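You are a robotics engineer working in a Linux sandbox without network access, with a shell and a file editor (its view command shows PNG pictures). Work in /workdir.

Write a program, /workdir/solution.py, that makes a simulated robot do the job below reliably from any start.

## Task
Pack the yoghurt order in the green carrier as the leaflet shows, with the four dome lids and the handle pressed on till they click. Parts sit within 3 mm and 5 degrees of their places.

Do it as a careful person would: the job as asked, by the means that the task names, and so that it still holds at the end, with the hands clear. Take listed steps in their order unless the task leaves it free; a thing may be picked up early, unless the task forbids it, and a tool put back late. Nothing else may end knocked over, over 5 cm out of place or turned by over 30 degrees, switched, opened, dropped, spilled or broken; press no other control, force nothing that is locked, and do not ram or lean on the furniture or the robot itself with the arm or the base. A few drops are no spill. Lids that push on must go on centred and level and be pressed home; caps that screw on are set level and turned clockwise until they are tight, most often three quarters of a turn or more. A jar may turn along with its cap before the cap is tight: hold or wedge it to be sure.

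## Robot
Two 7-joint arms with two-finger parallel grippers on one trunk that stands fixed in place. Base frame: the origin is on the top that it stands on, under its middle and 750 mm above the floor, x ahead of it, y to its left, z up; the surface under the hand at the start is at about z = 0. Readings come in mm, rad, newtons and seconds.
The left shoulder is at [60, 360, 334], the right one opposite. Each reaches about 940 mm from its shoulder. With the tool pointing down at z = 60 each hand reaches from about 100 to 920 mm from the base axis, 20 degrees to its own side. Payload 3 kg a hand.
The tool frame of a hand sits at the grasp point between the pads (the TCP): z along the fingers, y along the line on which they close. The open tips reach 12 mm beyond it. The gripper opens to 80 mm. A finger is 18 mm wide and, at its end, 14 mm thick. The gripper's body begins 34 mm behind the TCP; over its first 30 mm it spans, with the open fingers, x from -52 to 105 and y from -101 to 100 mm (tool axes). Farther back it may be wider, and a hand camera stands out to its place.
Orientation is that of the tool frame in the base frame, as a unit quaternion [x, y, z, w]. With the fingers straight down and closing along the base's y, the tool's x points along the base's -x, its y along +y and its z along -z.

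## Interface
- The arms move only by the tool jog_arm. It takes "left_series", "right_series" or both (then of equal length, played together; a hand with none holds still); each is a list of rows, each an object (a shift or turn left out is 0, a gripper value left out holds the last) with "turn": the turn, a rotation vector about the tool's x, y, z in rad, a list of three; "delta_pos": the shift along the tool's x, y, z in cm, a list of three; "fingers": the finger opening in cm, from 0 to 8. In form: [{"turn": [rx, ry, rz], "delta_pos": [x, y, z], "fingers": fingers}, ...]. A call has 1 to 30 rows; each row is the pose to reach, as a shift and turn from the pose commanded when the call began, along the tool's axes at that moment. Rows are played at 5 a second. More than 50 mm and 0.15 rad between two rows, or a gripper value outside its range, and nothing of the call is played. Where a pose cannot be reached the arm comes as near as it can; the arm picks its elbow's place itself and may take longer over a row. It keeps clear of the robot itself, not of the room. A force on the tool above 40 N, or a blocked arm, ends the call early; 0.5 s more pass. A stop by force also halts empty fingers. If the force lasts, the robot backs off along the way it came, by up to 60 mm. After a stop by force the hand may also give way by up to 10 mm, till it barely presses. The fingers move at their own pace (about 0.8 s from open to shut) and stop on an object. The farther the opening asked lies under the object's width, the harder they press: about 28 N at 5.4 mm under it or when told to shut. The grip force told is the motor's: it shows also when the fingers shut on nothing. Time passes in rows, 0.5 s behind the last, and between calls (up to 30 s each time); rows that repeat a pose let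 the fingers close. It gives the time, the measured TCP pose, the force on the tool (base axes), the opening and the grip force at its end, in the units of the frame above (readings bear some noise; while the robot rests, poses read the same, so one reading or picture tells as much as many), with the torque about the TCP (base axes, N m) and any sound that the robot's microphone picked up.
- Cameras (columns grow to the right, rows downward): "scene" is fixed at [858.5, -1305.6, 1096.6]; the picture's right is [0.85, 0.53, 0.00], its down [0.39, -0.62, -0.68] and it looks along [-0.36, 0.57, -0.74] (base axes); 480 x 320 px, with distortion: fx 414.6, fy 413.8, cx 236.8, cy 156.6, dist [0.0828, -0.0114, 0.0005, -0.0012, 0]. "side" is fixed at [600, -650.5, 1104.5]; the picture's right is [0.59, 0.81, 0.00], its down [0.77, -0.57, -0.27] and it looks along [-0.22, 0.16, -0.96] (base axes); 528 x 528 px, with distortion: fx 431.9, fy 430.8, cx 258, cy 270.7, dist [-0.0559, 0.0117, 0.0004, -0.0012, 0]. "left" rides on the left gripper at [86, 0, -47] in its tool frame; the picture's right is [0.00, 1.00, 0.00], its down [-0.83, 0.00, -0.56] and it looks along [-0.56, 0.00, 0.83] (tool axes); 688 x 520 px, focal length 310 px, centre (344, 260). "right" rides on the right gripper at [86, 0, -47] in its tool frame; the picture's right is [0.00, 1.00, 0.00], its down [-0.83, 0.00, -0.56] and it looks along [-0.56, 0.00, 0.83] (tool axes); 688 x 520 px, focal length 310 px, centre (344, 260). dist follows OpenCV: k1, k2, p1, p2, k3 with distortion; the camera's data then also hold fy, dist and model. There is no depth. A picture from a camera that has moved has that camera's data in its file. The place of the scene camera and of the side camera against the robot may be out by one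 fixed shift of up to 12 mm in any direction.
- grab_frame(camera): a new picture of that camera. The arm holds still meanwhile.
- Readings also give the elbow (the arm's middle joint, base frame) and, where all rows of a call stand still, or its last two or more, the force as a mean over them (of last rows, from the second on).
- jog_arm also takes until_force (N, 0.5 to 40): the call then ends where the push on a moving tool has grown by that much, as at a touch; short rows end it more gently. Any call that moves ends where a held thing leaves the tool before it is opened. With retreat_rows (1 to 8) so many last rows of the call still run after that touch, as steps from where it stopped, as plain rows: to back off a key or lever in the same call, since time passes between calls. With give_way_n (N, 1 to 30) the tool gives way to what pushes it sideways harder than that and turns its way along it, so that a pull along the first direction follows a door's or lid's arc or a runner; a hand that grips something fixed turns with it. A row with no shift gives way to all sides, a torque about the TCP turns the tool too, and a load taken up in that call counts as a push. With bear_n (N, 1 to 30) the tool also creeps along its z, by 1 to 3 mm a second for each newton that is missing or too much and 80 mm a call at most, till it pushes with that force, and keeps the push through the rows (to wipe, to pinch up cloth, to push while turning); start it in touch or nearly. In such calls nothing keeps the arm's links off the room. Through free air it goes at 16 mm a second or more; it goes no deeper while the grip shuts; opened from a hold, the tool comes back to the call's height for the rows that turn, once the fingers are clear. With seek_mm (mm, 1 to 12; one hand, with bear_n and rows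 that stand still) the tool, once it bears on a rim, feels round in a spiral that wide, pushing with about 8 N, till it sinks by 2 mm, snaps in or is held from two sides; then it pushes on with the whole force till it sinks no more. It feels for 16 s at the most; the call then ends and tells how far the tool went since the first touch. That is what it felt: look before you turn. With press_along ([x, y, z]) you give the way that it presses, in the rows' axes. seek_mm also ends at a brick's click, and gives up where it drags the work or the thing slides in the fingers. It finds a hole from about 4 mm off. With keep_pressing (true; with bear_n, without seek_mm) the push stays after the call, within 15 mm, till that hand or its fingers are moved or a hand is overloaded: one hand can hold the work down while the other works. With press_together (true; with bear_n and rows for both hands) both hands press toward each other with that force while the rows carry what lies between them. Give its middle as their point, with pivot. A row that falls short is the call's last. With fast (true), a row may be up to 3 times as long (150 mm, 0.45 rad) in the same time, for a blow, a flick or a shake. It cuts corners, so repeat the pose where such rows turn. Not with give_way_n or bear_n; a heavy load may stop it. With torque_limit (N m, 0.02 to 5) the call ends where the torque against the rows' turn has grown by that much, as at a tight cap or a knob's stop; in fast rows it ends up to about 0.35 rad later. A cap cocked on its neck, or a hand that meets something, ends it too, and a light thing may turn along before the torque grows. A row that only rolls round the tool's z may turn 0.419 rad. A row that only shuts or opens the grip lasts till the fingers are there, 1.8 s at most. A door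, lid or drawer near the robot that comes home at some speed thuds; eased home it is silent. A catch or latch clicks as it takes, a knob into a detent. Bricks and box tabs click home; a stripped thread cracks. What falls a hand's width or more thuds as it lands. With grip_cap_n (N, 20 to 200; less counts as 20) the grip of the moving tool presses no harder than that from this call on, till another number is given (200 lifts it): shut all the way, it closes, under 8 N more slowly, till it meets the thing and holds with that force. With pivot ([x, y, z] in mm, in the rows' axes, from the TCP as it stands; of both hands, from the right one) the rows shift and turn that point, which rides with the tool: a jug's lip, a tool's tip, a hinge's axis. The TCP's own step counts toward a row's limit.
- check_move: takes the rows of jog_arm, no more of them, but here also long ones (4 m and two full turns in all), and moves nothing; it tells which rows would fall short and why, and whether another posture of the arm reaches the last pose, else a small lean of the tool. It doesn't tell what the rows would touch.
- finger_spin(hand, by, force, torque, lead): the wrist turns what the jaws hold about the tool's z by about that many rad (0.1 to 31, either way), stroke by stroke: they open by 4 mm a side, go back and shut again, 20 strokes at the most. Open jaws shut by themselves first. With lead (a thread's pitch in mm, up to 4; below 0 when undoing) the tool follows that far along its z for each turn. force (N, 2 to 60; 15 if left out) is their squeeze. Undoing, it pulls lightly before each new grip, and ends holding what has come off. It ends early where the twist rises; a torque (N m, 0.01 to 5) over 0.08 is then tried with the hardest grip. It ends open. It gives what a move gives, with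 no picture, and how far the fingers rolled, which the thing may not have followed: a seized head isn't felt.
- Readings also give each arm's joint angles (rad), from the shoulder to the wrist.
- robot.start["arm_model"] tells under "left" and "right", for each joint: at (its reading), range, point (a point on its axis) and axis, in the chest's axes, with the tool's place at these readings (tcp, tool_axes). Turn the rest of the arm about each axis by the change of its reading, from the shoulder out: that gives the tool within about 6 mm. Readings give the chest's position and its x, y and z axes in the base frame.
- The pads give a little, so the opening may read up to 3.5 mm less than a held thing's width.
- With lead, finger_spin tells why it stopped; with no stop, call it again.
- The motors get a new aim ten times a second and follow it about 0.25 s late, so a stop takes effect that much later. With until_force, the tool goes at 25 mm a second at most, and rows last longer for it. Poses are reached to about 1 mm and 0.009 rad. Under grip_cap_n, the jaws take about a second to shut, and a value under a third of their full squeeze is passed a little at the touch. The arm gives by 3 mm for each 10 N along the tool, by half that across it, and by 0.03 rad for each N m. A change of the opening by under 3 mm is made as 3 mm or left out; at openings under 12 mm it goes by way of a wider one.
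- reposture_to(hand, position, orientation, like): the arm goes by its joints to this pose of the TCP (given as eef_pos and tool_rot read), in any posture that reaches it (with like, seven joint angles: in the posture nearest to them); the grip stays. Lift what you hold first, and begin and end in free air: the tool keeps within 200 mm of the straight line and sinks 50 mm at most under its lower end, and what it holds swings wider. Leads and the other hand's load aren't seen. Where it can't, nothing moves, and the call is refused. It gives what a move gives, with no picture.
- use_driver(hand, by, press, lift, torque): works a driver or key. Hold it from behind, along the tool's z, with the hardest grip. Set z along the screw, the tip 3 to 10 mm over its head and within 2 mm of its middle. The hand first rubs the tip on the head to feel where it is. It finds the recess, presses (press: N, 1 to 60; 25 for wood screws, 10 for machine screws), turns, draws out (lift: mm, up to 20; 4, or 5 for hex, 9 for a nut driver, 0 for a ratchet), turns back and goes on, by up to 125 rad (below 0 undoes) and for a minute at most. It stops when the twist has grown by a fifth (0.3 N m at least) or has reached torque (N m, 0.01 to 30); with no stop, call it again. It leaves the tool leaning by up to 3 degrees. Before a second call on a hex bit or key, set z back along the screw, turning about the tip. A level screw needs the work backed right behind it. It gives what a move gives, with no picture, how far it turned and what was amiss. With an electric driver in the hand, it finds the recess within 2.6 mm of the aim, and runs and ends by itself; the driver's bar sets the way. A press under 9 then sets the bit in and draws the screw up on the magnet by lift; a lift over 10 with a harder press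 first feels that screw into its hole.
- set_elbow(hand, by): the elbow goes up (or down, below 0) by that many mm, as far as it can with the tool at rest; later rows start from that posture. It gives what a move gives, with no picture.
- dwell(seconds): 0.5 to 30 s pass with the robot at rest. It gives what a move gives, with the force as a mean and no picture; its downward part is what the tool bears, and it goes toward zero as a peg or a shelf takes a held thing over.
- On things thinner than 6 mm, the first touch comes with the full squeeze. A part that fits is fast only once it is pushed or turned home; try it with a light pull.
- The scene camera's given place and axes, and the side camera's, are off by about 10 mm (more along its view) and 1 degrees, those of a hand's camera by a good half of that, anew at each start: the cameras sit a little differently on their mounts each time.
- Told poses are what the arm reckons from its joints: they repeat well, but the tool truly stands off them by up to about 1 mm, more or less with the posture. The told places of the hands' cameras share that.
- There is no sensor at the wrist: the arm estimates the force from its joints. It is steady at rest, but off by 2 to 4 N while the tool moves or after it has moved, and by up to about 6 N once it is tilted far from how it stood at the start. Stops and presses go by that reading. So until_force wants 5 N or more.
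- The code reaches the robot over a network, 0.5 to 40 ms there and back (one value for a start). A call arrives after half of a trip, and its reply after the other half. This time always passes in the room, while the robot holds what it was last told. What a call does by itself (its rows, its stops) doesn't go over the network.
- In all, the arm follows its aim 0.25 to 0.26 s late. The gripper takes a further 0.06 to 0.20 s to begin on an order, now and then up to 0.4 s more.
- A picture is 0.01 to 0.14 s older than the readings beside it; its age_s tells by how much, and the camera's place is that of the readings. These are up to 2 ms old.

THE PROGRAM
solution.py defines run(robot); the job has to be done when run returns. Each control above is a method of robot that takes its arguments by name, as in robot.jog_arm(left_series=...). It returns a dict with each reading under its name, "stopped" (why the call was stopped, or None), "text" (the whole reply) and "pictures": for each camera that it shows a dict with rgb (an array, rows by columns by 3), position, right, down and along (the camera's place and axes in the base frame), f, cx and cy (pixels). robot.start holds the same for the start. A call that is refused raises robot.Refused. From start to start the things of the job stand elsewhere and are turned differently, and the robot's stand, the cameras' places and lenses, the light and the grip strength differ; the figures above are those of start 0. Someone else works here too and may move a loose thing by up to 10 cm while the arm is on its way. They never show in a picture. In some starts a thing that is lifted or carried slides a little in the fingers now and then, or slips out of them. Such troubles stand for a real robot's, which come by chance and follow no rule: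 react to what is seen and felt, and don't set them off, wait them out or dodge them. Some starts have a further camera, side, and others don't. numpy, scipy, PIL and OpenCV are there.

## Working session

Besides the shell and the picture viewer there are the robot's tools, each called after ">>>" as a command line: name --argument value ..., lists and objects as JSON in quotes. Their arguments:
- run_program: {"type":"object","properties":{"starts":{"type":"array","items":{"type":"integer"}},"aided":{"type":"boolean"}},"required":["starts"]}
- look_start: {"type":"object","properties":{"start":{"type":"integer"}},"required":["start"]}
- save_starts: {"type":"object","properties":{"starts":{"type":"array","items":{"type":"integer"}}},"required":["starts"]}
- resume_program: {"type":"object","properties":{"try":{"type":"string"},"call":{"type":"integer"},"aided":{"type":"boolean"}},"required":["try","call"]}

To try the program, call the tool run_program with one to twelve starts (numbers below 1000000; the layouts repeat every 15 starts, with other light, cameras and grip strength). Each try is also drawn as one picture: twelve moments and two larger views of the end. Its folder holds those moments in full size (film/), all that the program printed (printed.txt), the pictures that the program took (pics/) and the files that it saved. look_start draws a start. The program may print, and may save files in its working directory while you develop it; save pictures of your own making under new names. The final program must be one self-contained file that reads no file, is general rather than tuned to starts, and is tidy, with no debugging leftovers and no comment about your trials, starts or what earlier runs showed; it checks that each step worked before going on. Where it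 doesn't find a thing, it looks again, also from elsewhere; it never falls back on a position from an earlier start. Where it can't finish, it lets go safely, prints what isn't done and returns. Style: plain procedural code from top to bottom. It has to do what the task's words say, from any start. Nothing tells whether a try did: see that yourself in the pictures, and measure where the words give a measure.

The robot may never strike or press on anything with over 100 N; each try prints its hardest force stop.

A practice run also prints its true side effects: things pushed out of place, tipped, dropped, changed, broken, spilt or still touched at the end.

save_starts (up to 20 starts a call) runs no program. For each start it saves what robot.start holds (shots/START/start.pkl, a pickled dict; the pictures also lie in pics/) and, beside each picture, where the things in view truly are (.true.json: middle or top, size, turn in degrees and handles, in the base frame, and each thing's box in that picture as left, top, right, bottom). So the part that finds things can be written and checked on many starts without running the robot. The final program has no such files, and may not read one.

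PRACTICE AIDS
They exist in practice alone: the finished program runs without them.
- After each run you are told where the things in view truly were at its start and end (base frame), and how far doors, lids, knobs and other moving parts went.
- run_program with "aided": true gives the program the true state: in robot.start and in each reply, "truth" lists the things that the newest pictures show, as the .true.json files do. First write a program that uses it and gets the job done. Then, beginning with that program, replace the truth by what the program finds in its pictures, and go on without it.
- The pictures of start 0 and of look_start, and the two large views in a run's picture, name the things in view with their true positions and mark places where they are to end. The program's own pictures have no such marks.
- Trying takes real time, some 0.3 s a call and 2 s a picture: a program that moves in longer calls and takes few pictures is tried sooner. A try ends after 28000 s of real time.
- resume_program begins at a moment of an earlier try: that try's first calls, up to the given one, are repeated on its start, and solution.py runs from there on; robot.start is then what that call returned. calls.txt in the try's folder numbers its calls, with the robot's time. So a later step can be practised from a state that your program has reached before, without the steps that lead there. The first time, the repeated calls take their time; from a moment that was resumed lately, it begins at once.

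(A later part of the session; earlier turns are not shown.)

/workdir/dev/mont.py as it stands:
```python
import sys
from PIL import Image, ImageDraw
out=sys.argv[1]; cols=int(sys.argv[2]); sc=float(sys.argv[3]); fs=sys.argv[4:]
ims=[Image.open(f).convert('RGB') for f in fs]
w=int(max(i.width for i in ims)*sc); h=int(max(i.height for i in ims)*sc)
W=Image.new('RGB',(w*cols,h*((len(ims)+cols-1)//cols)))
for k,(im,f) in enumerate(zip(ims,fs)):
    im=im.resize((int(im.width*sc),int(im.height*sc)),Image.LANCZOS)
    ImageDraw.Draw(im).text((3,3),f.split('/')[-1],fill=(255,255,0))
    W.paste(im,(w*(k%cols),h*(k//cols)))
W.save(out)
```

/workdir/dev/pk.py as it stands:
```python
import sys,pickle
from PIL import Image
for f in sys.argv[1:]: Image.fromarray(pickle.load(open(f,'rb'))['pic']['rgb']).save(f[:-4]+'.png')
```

```bash
cd /workdir; sed -n 151,260p truth_all.txt; ls runs/004_start0 runs/003_start0; cat start0/pics/000_scene.json; cat shots/0/pics/*scene*.true.json | head -40
```

```text
   yoghurt pot [250, -880, 38] -115.0 0 [8.0, 68.0] 
   yoghurt pot [367, -625, 38] -179.0 0 [8.0, 68.0] 
   yoghurt pot [302, -790, 38] -7.0 0 [8.0, 68.0] 
==  9 [620.8, -85.7, 294.9] [305.1, -437.4, 351.7] [-0.003, 1.0, -0.001, 0.001] [('scene', 293.7), ('right', 309.6), ('left', 309.6), ('side', 431.9)] [0.2, -0.0, 334.0]
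   berry tub [489, -216, 19] -25.0 0 [8.0, 30.0] 
   berry tub [528, -96, 16] -76.0 14 [-3.0, 35.0] 
   birch spoon [270, -235, 62] 90.0 0 [12.0, 112.0] 
   birch spoon [270, -185, 62] 90.0 0 [12.0, 112.0] 
   birch spoon [270, -135, 62] 90.0 0 [12.0, 112.0] 
   birch spoon [270, -85, 62] 90.0 0 [12.0, 112.0] 
   dome lid [527, -561, 17] 36.0 11 [-3.0, 37.0] 
   granola tub [473, -384, 19] 130.0 0 [8.0, 30.0] 
   granola tub [363, -216, 19] 15.0 0 [8.0, 30.0] 
   honey portion [415, -36, 31] 59.0 0 [8.0, 53.0] 
   honey portion [472, -17, 31] 2.0 0 [8.0, 53.0] 
   pot carrier [320, -450, 25] 90.0 0 [8.0, 42.0] 
   yoghurt pot [230, -650, 38] 90.0 0 [8.0, 68.0] 
   yoghurt pot [145, -733, 34] -90.0 52 [-10.0, 78.0] 
   yoghurt pot [370, -684, 38] -15.0 0 [8.0, 68.0] 
   yoghurt pot [332, -765, 38] 96.0 0 [8.0, 68.0] 
==  10 [556.6, -59.8, 352.0] [425.5, -504.3, 365.9] [-0.001, 1.0, 0.0, -0.001] [('scene', 279.3), ('right', 309.6), ('left', 309.6), ('side', 597.2)] [-0.0, -0.1, 334.1]
   berry tub [437, -278, 19] -172.0 0 [8.0, 30.0] 
   berry tub [512, -10, 16] 43.0 14 [-2.0, 34.0] 
   birch spoon [259, -243, 62] 90.0 0 [12.0, 112.0] 
   birch spoon [259, -193, 62] 90.0 0 [12.0, 112.0] 
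   birch spoon [258, -143, 62] 90.0 0 [12.0, 112.0] 
   birch spoon [258, -93, 62] 90.0 0 [12.0, 112.0] 
   dome lid [484, -653, 20] -4.0 0 [8.0, 31.0] 
   granola tub [331, -257, 19] 60.0 0 [8.0, 30.0] 
   granola tub [372, -109, 19] -169.0 0 [8.0, 30.0] 
   honey portion [547, -227, 17] 90.0 90 [-5.0, 39.0] 
   honey portion [418, 20, 17] 6.0 90 [-5.0, 39.0] 
   pot carrier [395, -460, 25] 170.0 0 [8.0, 42.0] 
   yoghurt pot [172, -652, 38] 107.0 0 [8.0, 68.0] 
   yoghurt pot [193, -557, 38] 83.0 0 [8.0, 68.0] 
   yoghurt pot [361, -644, 38] -22.0 0 [8.0, 68.0] 
   yoghurt pot [370, -752, 38] 98.0 0 [8.0, 68.0] 
==  11 [561.8, -57.7, 325.6] [388.6, -439.2, 295.2] [0.0, 1.0, 0.0, 0.0] [('scene', 391.7), ('right', 309.6), ('left', 309.6), ('side', 418.8)] [-0.0, 0.0, 334.1]
   berry tub [516, -351, 19] -35.0 0 [8.0, 30.0] 
   berry tub [506, -192, 19] 90.0 0 [8.0, 30.0] 
   birch spoon [314, -267, 62] 90.0 0 [12.0, 112.0] 
   birch spoon [314, -217, 62] 90.0 0 [12.0, 112.0] 
   birch spoon [314, -167, 62] 90.0 0 [12.0, 112.0] 
   birch spoon [315, -117, 62] 90.0 0 [12.0, 112.0] 
   dome lid [546, -521, 20] -9.0 0 [8.0, 31.0] 
   granola tub [413, -283, 19] 90.0 0 [8.0, 30.0] 
   granola tub [425, -185, 19] 43.0 0 [8.0, 30.0] 
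   honey portion [388, -89, 31] -143.0 0 [8.0, 53.0] 
   honey portion [534, -127, 31] 68.0 0 [8.0, 53.0] 
   pot carrier [362, -483, 25] 90.0 0 [8.0, 42.0] 
   yoghurt pot [219, -460, 38] 24.0 0 [8.0, 68.0] 
   yoghurt pot [248, -743, 38] -138.0 0 [8.0, 68.0] 
   yoghurt pot [363, -668, 38] -170.0 0 [8.0, 68.0] 
   yoghurt pot [570, -723, 35] -27.0 17 [-5.0, 75.0] 
==  12 [484.3, -32.0, 276.0] [415.6, -539.9, 365.1] [-0.001, 1.0, 0.0, 0.0] [('scene', 304.0), ('right', 309.6), ('left', 309.6), ('side', 610.9)] [-0.0, -0.1, 333.8]
   berry tub [539, -326, 19] 138.0 0 [8.0, 30.0] 
   berry tub [563, -210, 19] 123.0 0 [8.0, 30.0] 
   birch spoon [319, -294, 62] 90.0 0 [12.0, 112.0] 
   birch spoon [319, -244, 62] 90.0 0 [12.0, 112.0] 
   birch spoon [319, -194, 62] 90.0 0 [12.0, 112.0] 
   birch spoon [319, -144, 62] 90.0 0 [12.0, 112.0] 
   dome lid [513, -650, 20] -139.0 0 [8.0, 31.0] 
   granola tub [550, -509, 19] -92.0 0 [8.0, 30.0] 
   granola tub [433, -294, 19] 62.0 0 [8.0, 30.0] 
   honey portion [541, -34, 17] 0.0 90 [-5.0, 39.0] 
   honey portion [390, -109, 31] -25.0 0 [8.0, 53.0] 
   pot carrier [370, -509, 25] 90.0 0 [8.0, 42.0] 
   yoghurt pot [123, -515, 30] 93.0 0 [0.0, 60.0] 
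   yoghurt pot [247, -689, 38] 107.0 0 [8.0, 68.0] 
   yoghurt pot [414, -696, 38] 105.0 0 [8.0, 68.0] 
   yoghurt pot [416, -799, 38] -36.0 0 [8.0, 68.0] 
==  13 [550.8, -99.6, 268.8] [69.2, -779.8, 256.6] [0.003, 1.0, 0.0, 0.002] [('scene', 298.6), ('right', 309.6), ('left', 309.6), ('side', 420.6)] [0.0, 0.0, 334.0]
   berry tub [505, -326, 19] -86.0 0 [8.0, 30.0] 
   berry tub [495, -46, 19] -51.0 0 [8.0, 30.0] 
   birch spoon [267, -241, 62] 90.0 0 [12.0, 112.0] 
   birch spoon [267, -191, 62] 90.0 0 [12.0, 112.0] 
   birch spoon [267, -141, 62] 90.0 0 [12.0, 112.0] 
   birch spoon [267, -91, 62] 90.0 0 [12.0, 112.0] 
   dome lid [469, -464, 20] -121.0 0 [8.0, 31.0] 
   granola tub [367, -255, 19] 90.0 0 [8.0, 30.0] 
   granola tub [392, -6, 16] 41.0 14 [-4.0, 36.0] 
   honey portion [461, -242, 31] 18.0 0 [8.0, 53.0] 
   honey portion [312, 17, 17] -177.0 90 [-7.0, 41.0] 
   pot carrier [318, -455, 25] 90.0 0 [8.0, 42.0] 
   yoghurt pot [193, -735, 38] 68.0 0 [8.0, 68.0] 
   yoghurt pot [277, -852, 38] -96.0 0 [8.0, 68.0] 
   yoghurt pot [323, -655, 38] 90.0 0 [8.0, 68.0] 
   yoghurt pot [342, -744, 38] -150.0 0 [8.0, 68.0] 
==  14 [532.2, -2.8, 299.6] [352.8, -509.7, 297.2] [-0.001, 1.0, 0.0, 0.0] [('scene', 321.0), ('right', 309.6), ('left', 309.6), ('side', 439.3)] [0.0, -0.3, 334.1]
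   berry tub [455, -246, 19] -4.0 0 [8.0, 30.0] 
   berry tub [464, -152, 19] 33.0 0 [8.0, 30.0] 
   birch spoon [237, -229, 62] 92.0 0 [12.0, 112.0] 
   birch spoon [236, -179, 62] 92.0 0 [12.0, 112.0] 
   birch spoon [234, -129, 62] 92.0 0 [12.0, 112.0] 
   birch spoon [233, -79, 62] 92.0 0 [12.0, 112.0] 
   dome lid [433, -639, 20] 92.0 0 [8.0, 31.0] 
   granola tub [337, -242, 19] 92.0 0 [8.0, 30.0] 
   granola tub [335, -150, 19] 92.0 0 [8.0, 30.0] 
   honey portion [373, -11, 31] 175.0 0 [8.0, 53.0] 
   honey portion [354, -78, 31] -26.0 0 [8.0, 53.0] 
   pot carrier [402, -442, 25] -70.0 0 [8.0, 42.0] 
   yoghurt pot [181, -566, 38] 62.0 0 [8.0, 68.0] 
   yoghurt pot [242, -751, 38] 11.0 0 [8.0, 68.0] 
   yoghurt pot [303, -643, 38] 92.0 0 [8.0, 68.0] 
   yoghurt pot [355, -739, 38] 177.0 0 [8.0, 68.0] 
runs/003_start0:
calls.txt
film
film.png
pics
printed.txt
solution.py
v00.pkl
v01.pkl
v02.pkl
v03.pkl
v04.pkl
v05.pkl
v06.pkl
v07.pkl
v08.pkl
v09.pkl
v10.pkl
v11.pkl
v12.pkl
v13.pkl
v14.pkl
v15.pkl
v16.pkl
v17.pkl
v18.pkl
v19.pkl
v20.pkl

runs/004_start0:
calls.txt
end.pkl
end.png
film
film.png
handL0.pkl
handL0.png
handL1.pkl
handL1.png
handleL0.pkl
handleL0.png
handleL1.pkl
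handleL1.png
handleR.pkl
handleR.png
honeyL.pkl
honeyL.png
honeyR.pkl
honeyR.png
lidL.pkl
lidL.png
lidR.pkl
lidR.png
pics
potL.pkl
potL.png
potR.pkl
potR.png
printed.txt
solution.py
spoon2L.pkl
spoon2L.png
spoon2R.pkl
spoon2R.png
spoonL.pkl
spoonL.png
spoonR.pkl
spoonR.png
stack0.pkl
stack0.png
stack1.pkl
stack1.png
tubL.pkl
tubL.png
tubR.pkl
tubR.png
{"position": [858.5, -1305.6, 1096.6], "right": [0.8453, 0.5344, 0.0], "down": [0.3934, -0.6223, -0.6767], "along": [-0.3616, 0.572, -0.7363], "f": 414.6, "cx": 236.8, "cy": 156.6, "fy": 413.8, "dist": [0.0828, -0.0114, 0.0005, -0.0012, 0], "model": "radial", "age_s": 0.038}{"time_s": 0.0, "things": [{"name": "pot carrier", "centre": [363.0, -453.0, 25.0], "size": [250.0, 170.0, 34.0], "yaw": 180.0, "tilt": 0, "foot_top_z": [8.0, 42.0], "box": [208, 130, 293, 195]}, {"name": "yoghurt pot", "centre": [239.0, -776.0, 38.0], "size": [58.0, 58.0, 60.0], "yaw": -170.0, "tilt": 0, "foot_top_z": [8.0, 68.0], "box": [152, 193, 171, 217]}, {"name": "granola tub", "centre": [582.0, -78.0, 16.0], "size": [57.0, 57.0, 22.0], "yaw": 133.0, "tilt": 13, "foot_top_z": [-4.0, 35.0], "box": [344, 118, 359, 130]}, {"name": "birch spoon", "centre": [320.0, -285.0, 62.0], "size": [24.0, 2.0, 100.0], "yaw": 90.0, "tilt": 0, "foot_top_z": [12.0, 112.0], "box": [263, 111, 267, 127]}, {"name": "yoghurt pot", "centre": [251.0, -619.0, 38.0], "size": [58.0, 58.0, 60.0], "yaw": -94.0, "tilt": 0, "foot_top_z": [8.0, 68.0], "box": [187, 164, 205, 186]}, {"name": "berry tub", "centre": [549.0, -423.0, 19.0], "size": [57.0, 57.0, 22.0], "yaw": 169.0, "tilt": 0, "foot_top_z": [8.0, 30.0], "box": [294, 170, 311, 185]}, {"name": "birch spoon", "centre": [320.0, -235.0, 62.0], "size": [24.0, 2.0, 100.0], "yaw": 90.0, "tilt": 0, "foot_top_z": [12.0, 112.0], "box":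 [270, 103, 274, 120]}, {"name": "yoghurt pot", "centre": [361.0, -673.0, 38.0], "size": [58.0, 58.0, 60.0], "yaw": 96.0, "tilt": 0, "foot_top_z": [8.0, 68.0], "box": [205, 188, 223, 212]}, {"name": "granola tub", "centre": [421.0, -271.0, 19.0], "size": [57.0, 57.0, 22.0], "yaw": -105.0, "tilt": 0, "foot_top_z": [8.0, 30.0], "box": [282, 131, 297, 144]}, {"name": "birch spoon", "centre": [320.0, -185.0, 62.0], "size": [24.0, 2.0, 100.0], "yaw": 90.0, "tilt": 0, "foot_top_z": [12.0, 112.0], "box": [276, 96, 280, 112]}, {"name": "yoghurt pot", "centre": [404.0, -824.0, 38.0], "size": [58.0, 58.0, 60.0], "yaw": -175.0, "tilt": 0, "foot_top_z": [8.0, 68.0], "box": [186, 229, 206, 254]}, {"name": "berry tub", "centre": [528.0, -175.0, 19.0], "size": [57.0, 57.0, 22.0], "yaw": -81.0, "tilt": 0, "foot_top_z": [8.0, 30.0], "box": [320, 127, 335, 139]}, {"name": "birch spoon", "centre": [320.0, -135.0, 62.0], "size": [24.0, 2.0, 100.0], "yaw": 90.0, "tilt": 0, "foot_top_z": [12.0, 112.0], "box": [283, 89, 287, 106]}, {"name": "honey portion", "centre": [454.0, -119.0, 31.0], "size": [34.0, 34.0, 45.0], "yaw": -180.0, "tilt": 0, "foot_top_z": [8.0, 53.0], "box": [311, 108, 321, 123]}, {"name": "honey portion", "centre": [524.0, -351.0, 31.0], "size": [34.0, 34.0, 45.0], "yaw": -13.0, "tilt": 0, "foot_top_z": [8.0, 53.0], "box": [300, 153, 311, 168]}, {"name": "dome lid", "centre": [570.0, -689.0, 19.0], "size": [63.0, 63.0, 23.0], "yaw": 67.0, "tilt": 14, "foot_top_z": [-2.0, 40.0], "box": [257, 229, 279, 250]}]}
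```

View /workdir/start0/pics/000_side.png

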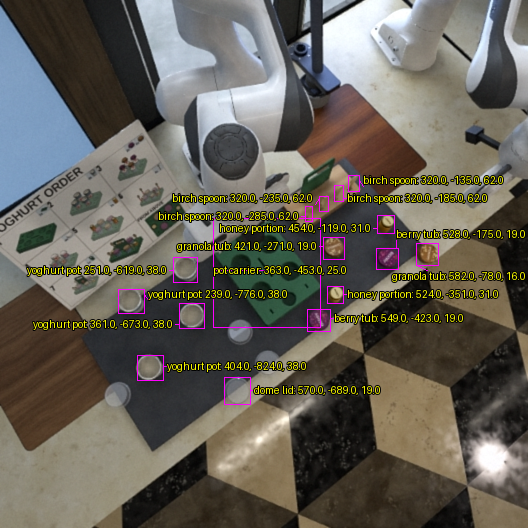

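View /workdir/runs/004_start0/film.png

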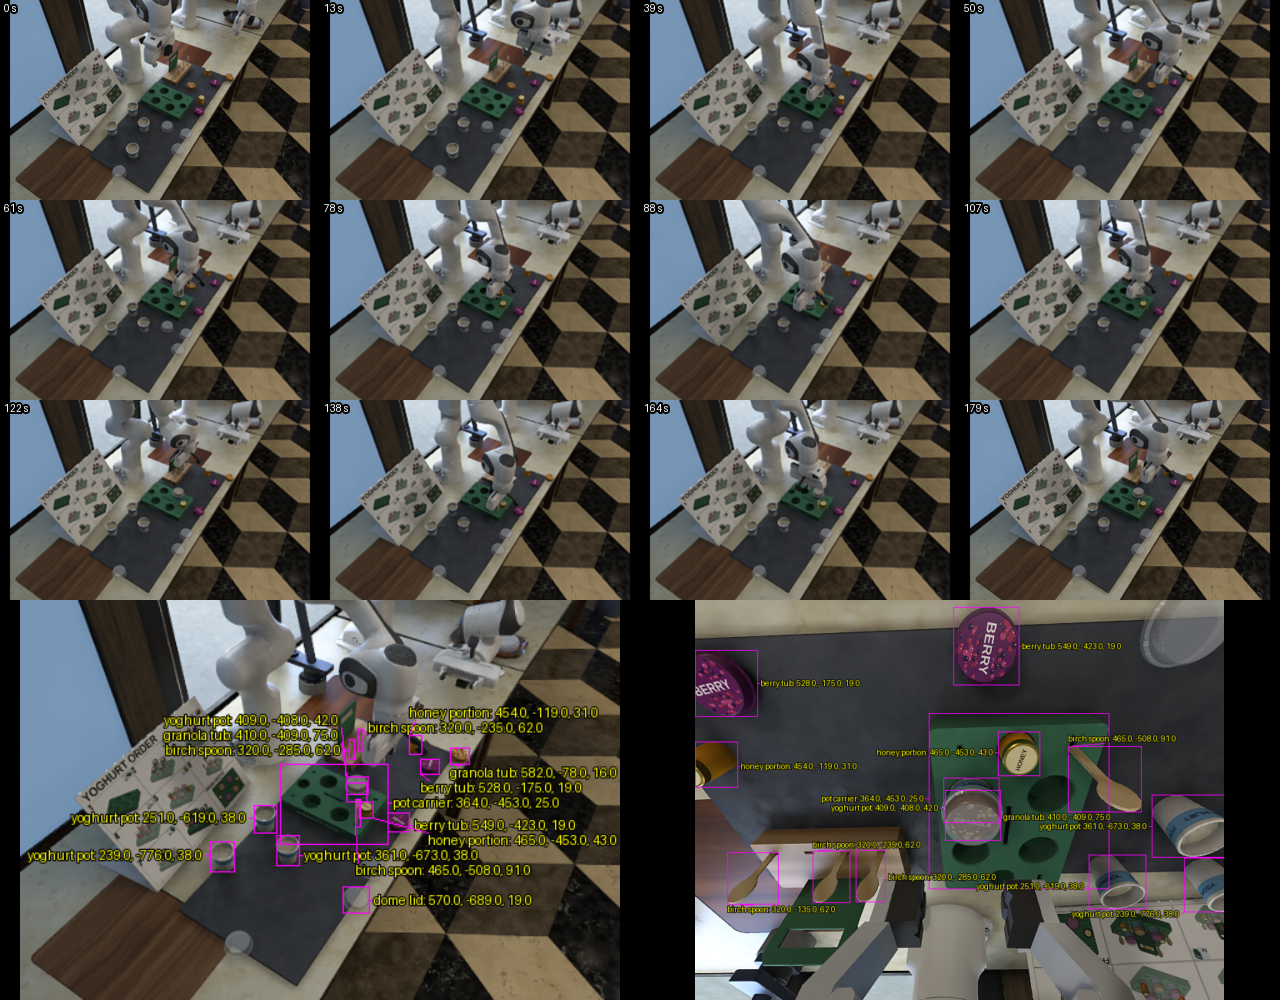

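```bash
cd /workdir; python dev/mont.py pics/m.png 3 0.75 runs/004_start0/{potR,honeyR,tubR,lidR,spoonR,stack0,stack1,spoon2L,handL0}.png; python dev/pk.py runs/003_start0/v*.pkl;  python dev/mont.py pics/m2.png 4 0.6 runs/003_start0/v{00,01,02,03,04,05,06,07,08,09,10,11,12,13,14,15,17,18,19,20}.png; cat dev/e2.py
```

```text
def run(robot):
    upd(robot.start)
    h='right'
    go(robot,'left',[500,350,350])
    k=0
    C=[363,-453,42]
    for tg,dist,yaw,phi in [(C,260,0,34),(C,260,60,34),(C,260,-60,34),(C,230,-100,15),(C,230,100,15),(C,200,170,0),(C,220,0,10),(C,300,-30,50),
        ([408,-498,42],150,0,34),([463,-453,42],140,0,34),([463,-453,42],140,90,10),
        ([404,-824,40],150,-90,-10),([404,-824,40],170,0,34),([483,-590,20],150,-45,-15),([483,-590,20],150,-30,34),
        ([421,-271,20],150,170,-15),([421,-271,20],150,60,34),([524,-351,30],150,-140,-15),([300,-210,80],220,170,-15),([300,-210,80],220,120,-10),([300,-210,80],220,60,25)]:
        p,R=campose(tg,dist,yaw,phi,220)
        p0,R0=pose(h)
        if p0[2]<200: go(robot,h,[p0[0],p0[1],200])
        if travel(robot,[p[0],p[1],max(p[2],200)],R) is None: continue
        if p[2]<200: go(robot,h,p,R)
        snap(robot,h,'v%02d'%k);k+=1
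    print(S['r']['text'])
```

View /workdir/pics/m.png

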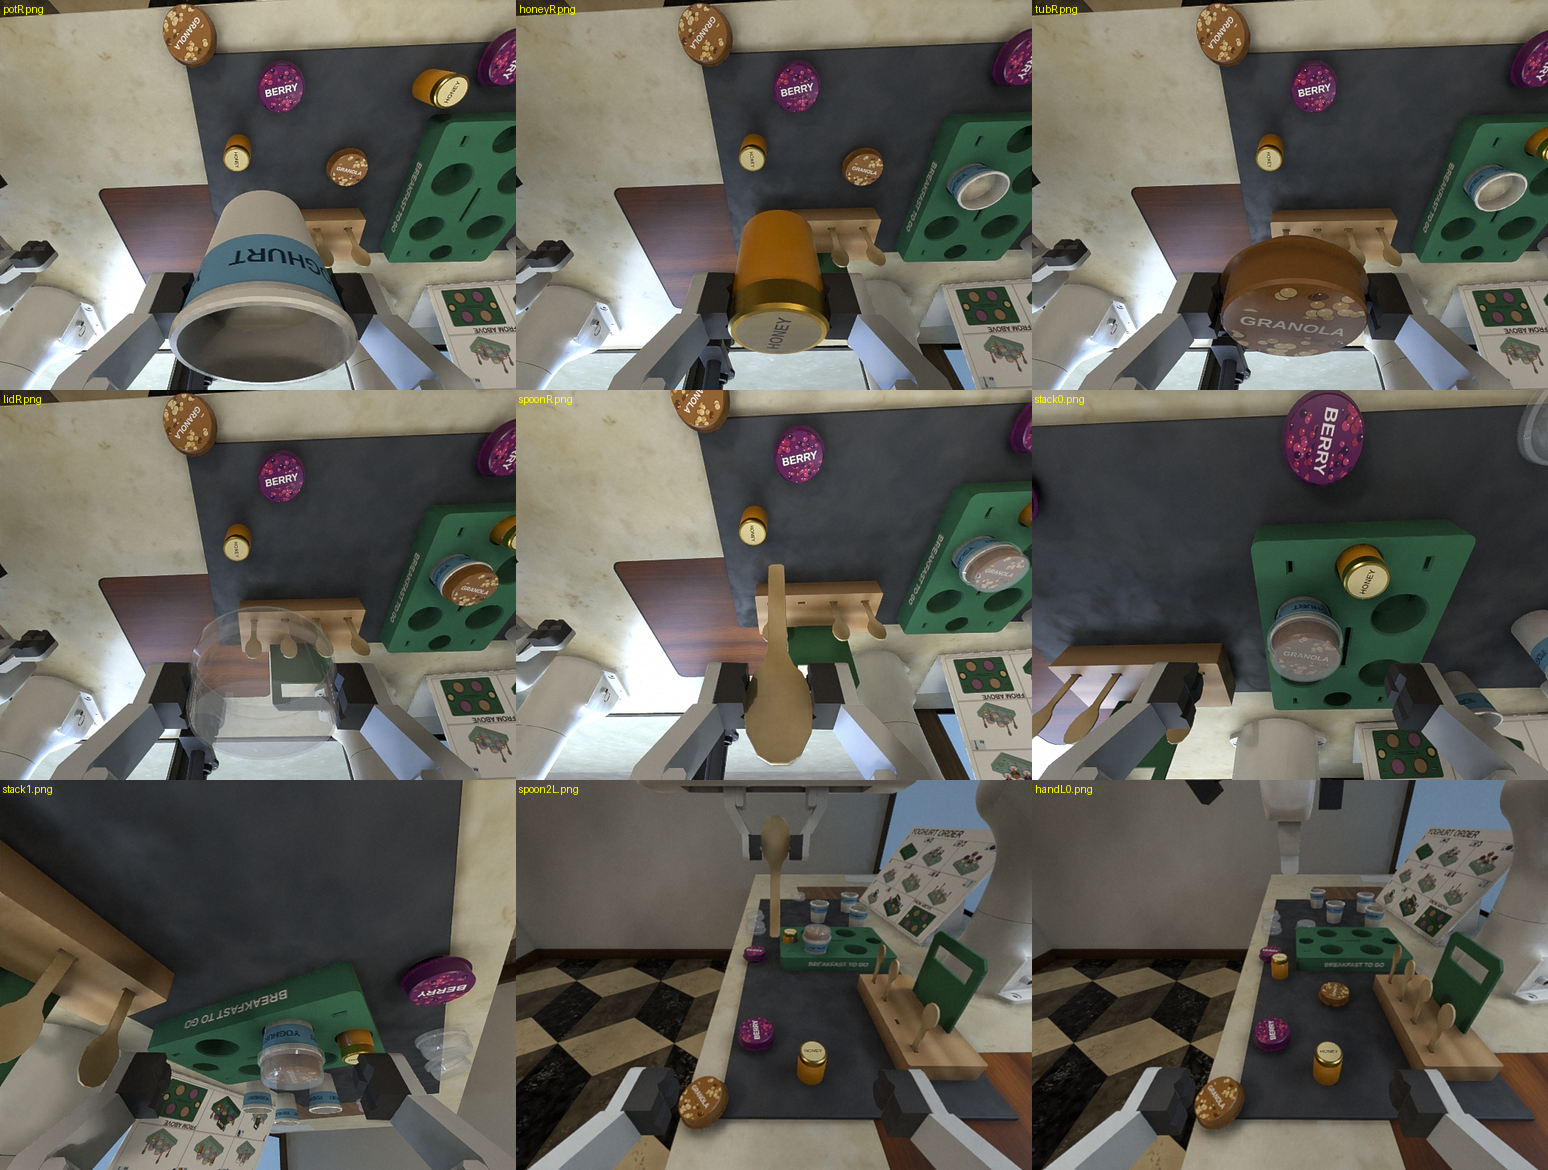

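View /workdir/pics/m2.png

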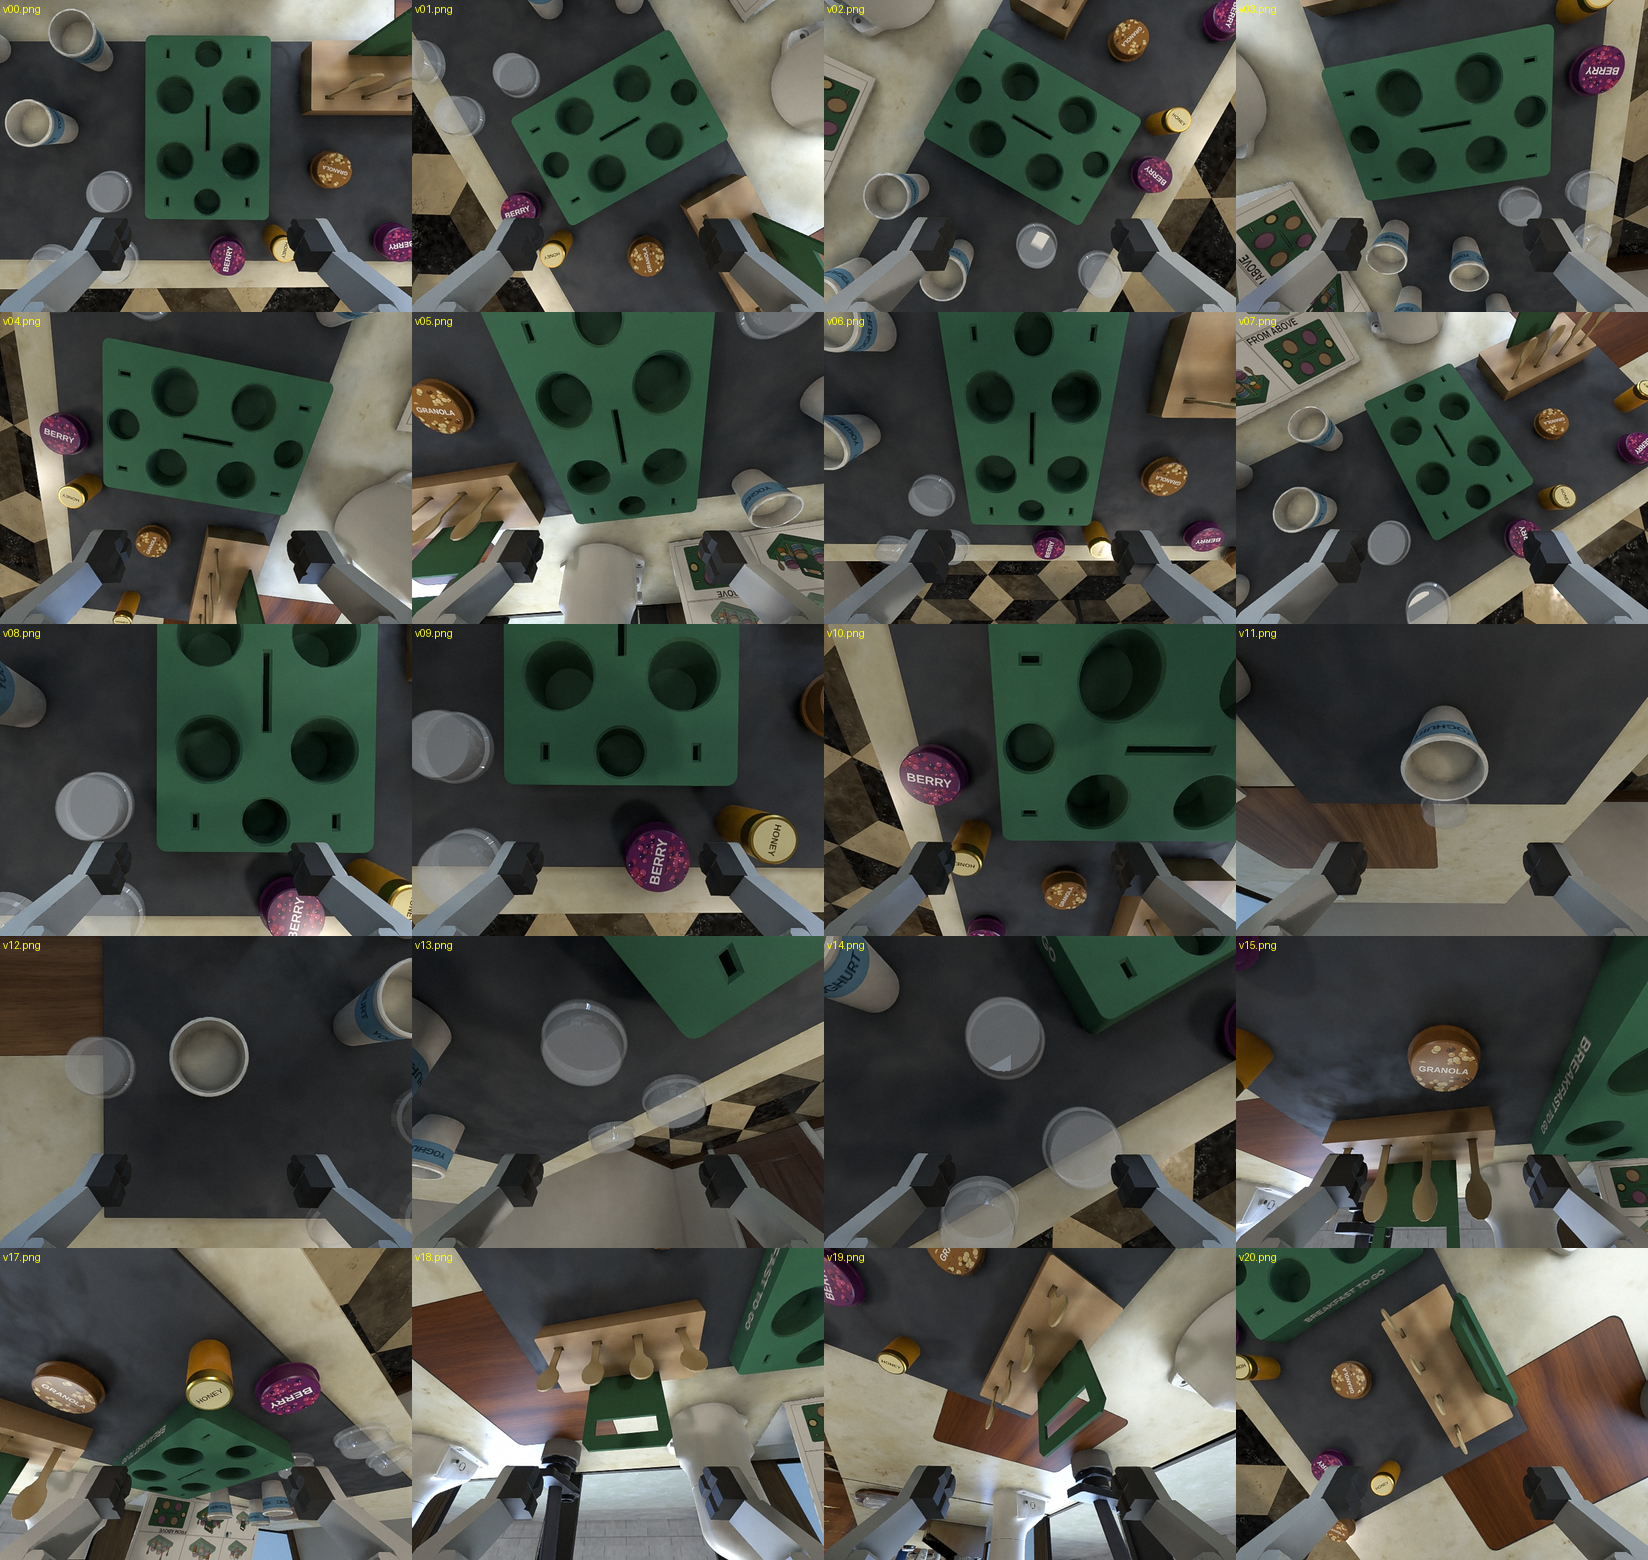

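```bash
cd /workdir; ls shots/1/pics; python dev/mont.py pics/m.png 4 0.8 shots/{0,1,2,3,4,5,6,7,8,9,10,11,12,13,14}/pics/*side.png
```

```text
000_left.json
000_left.png
000_left.true.json
000_right.json
000_right.png
000_right.true.json
000_scene.json
000_scene.png
000_scene.true.json
000_side.json
000_side.png
000_side.true.json
```

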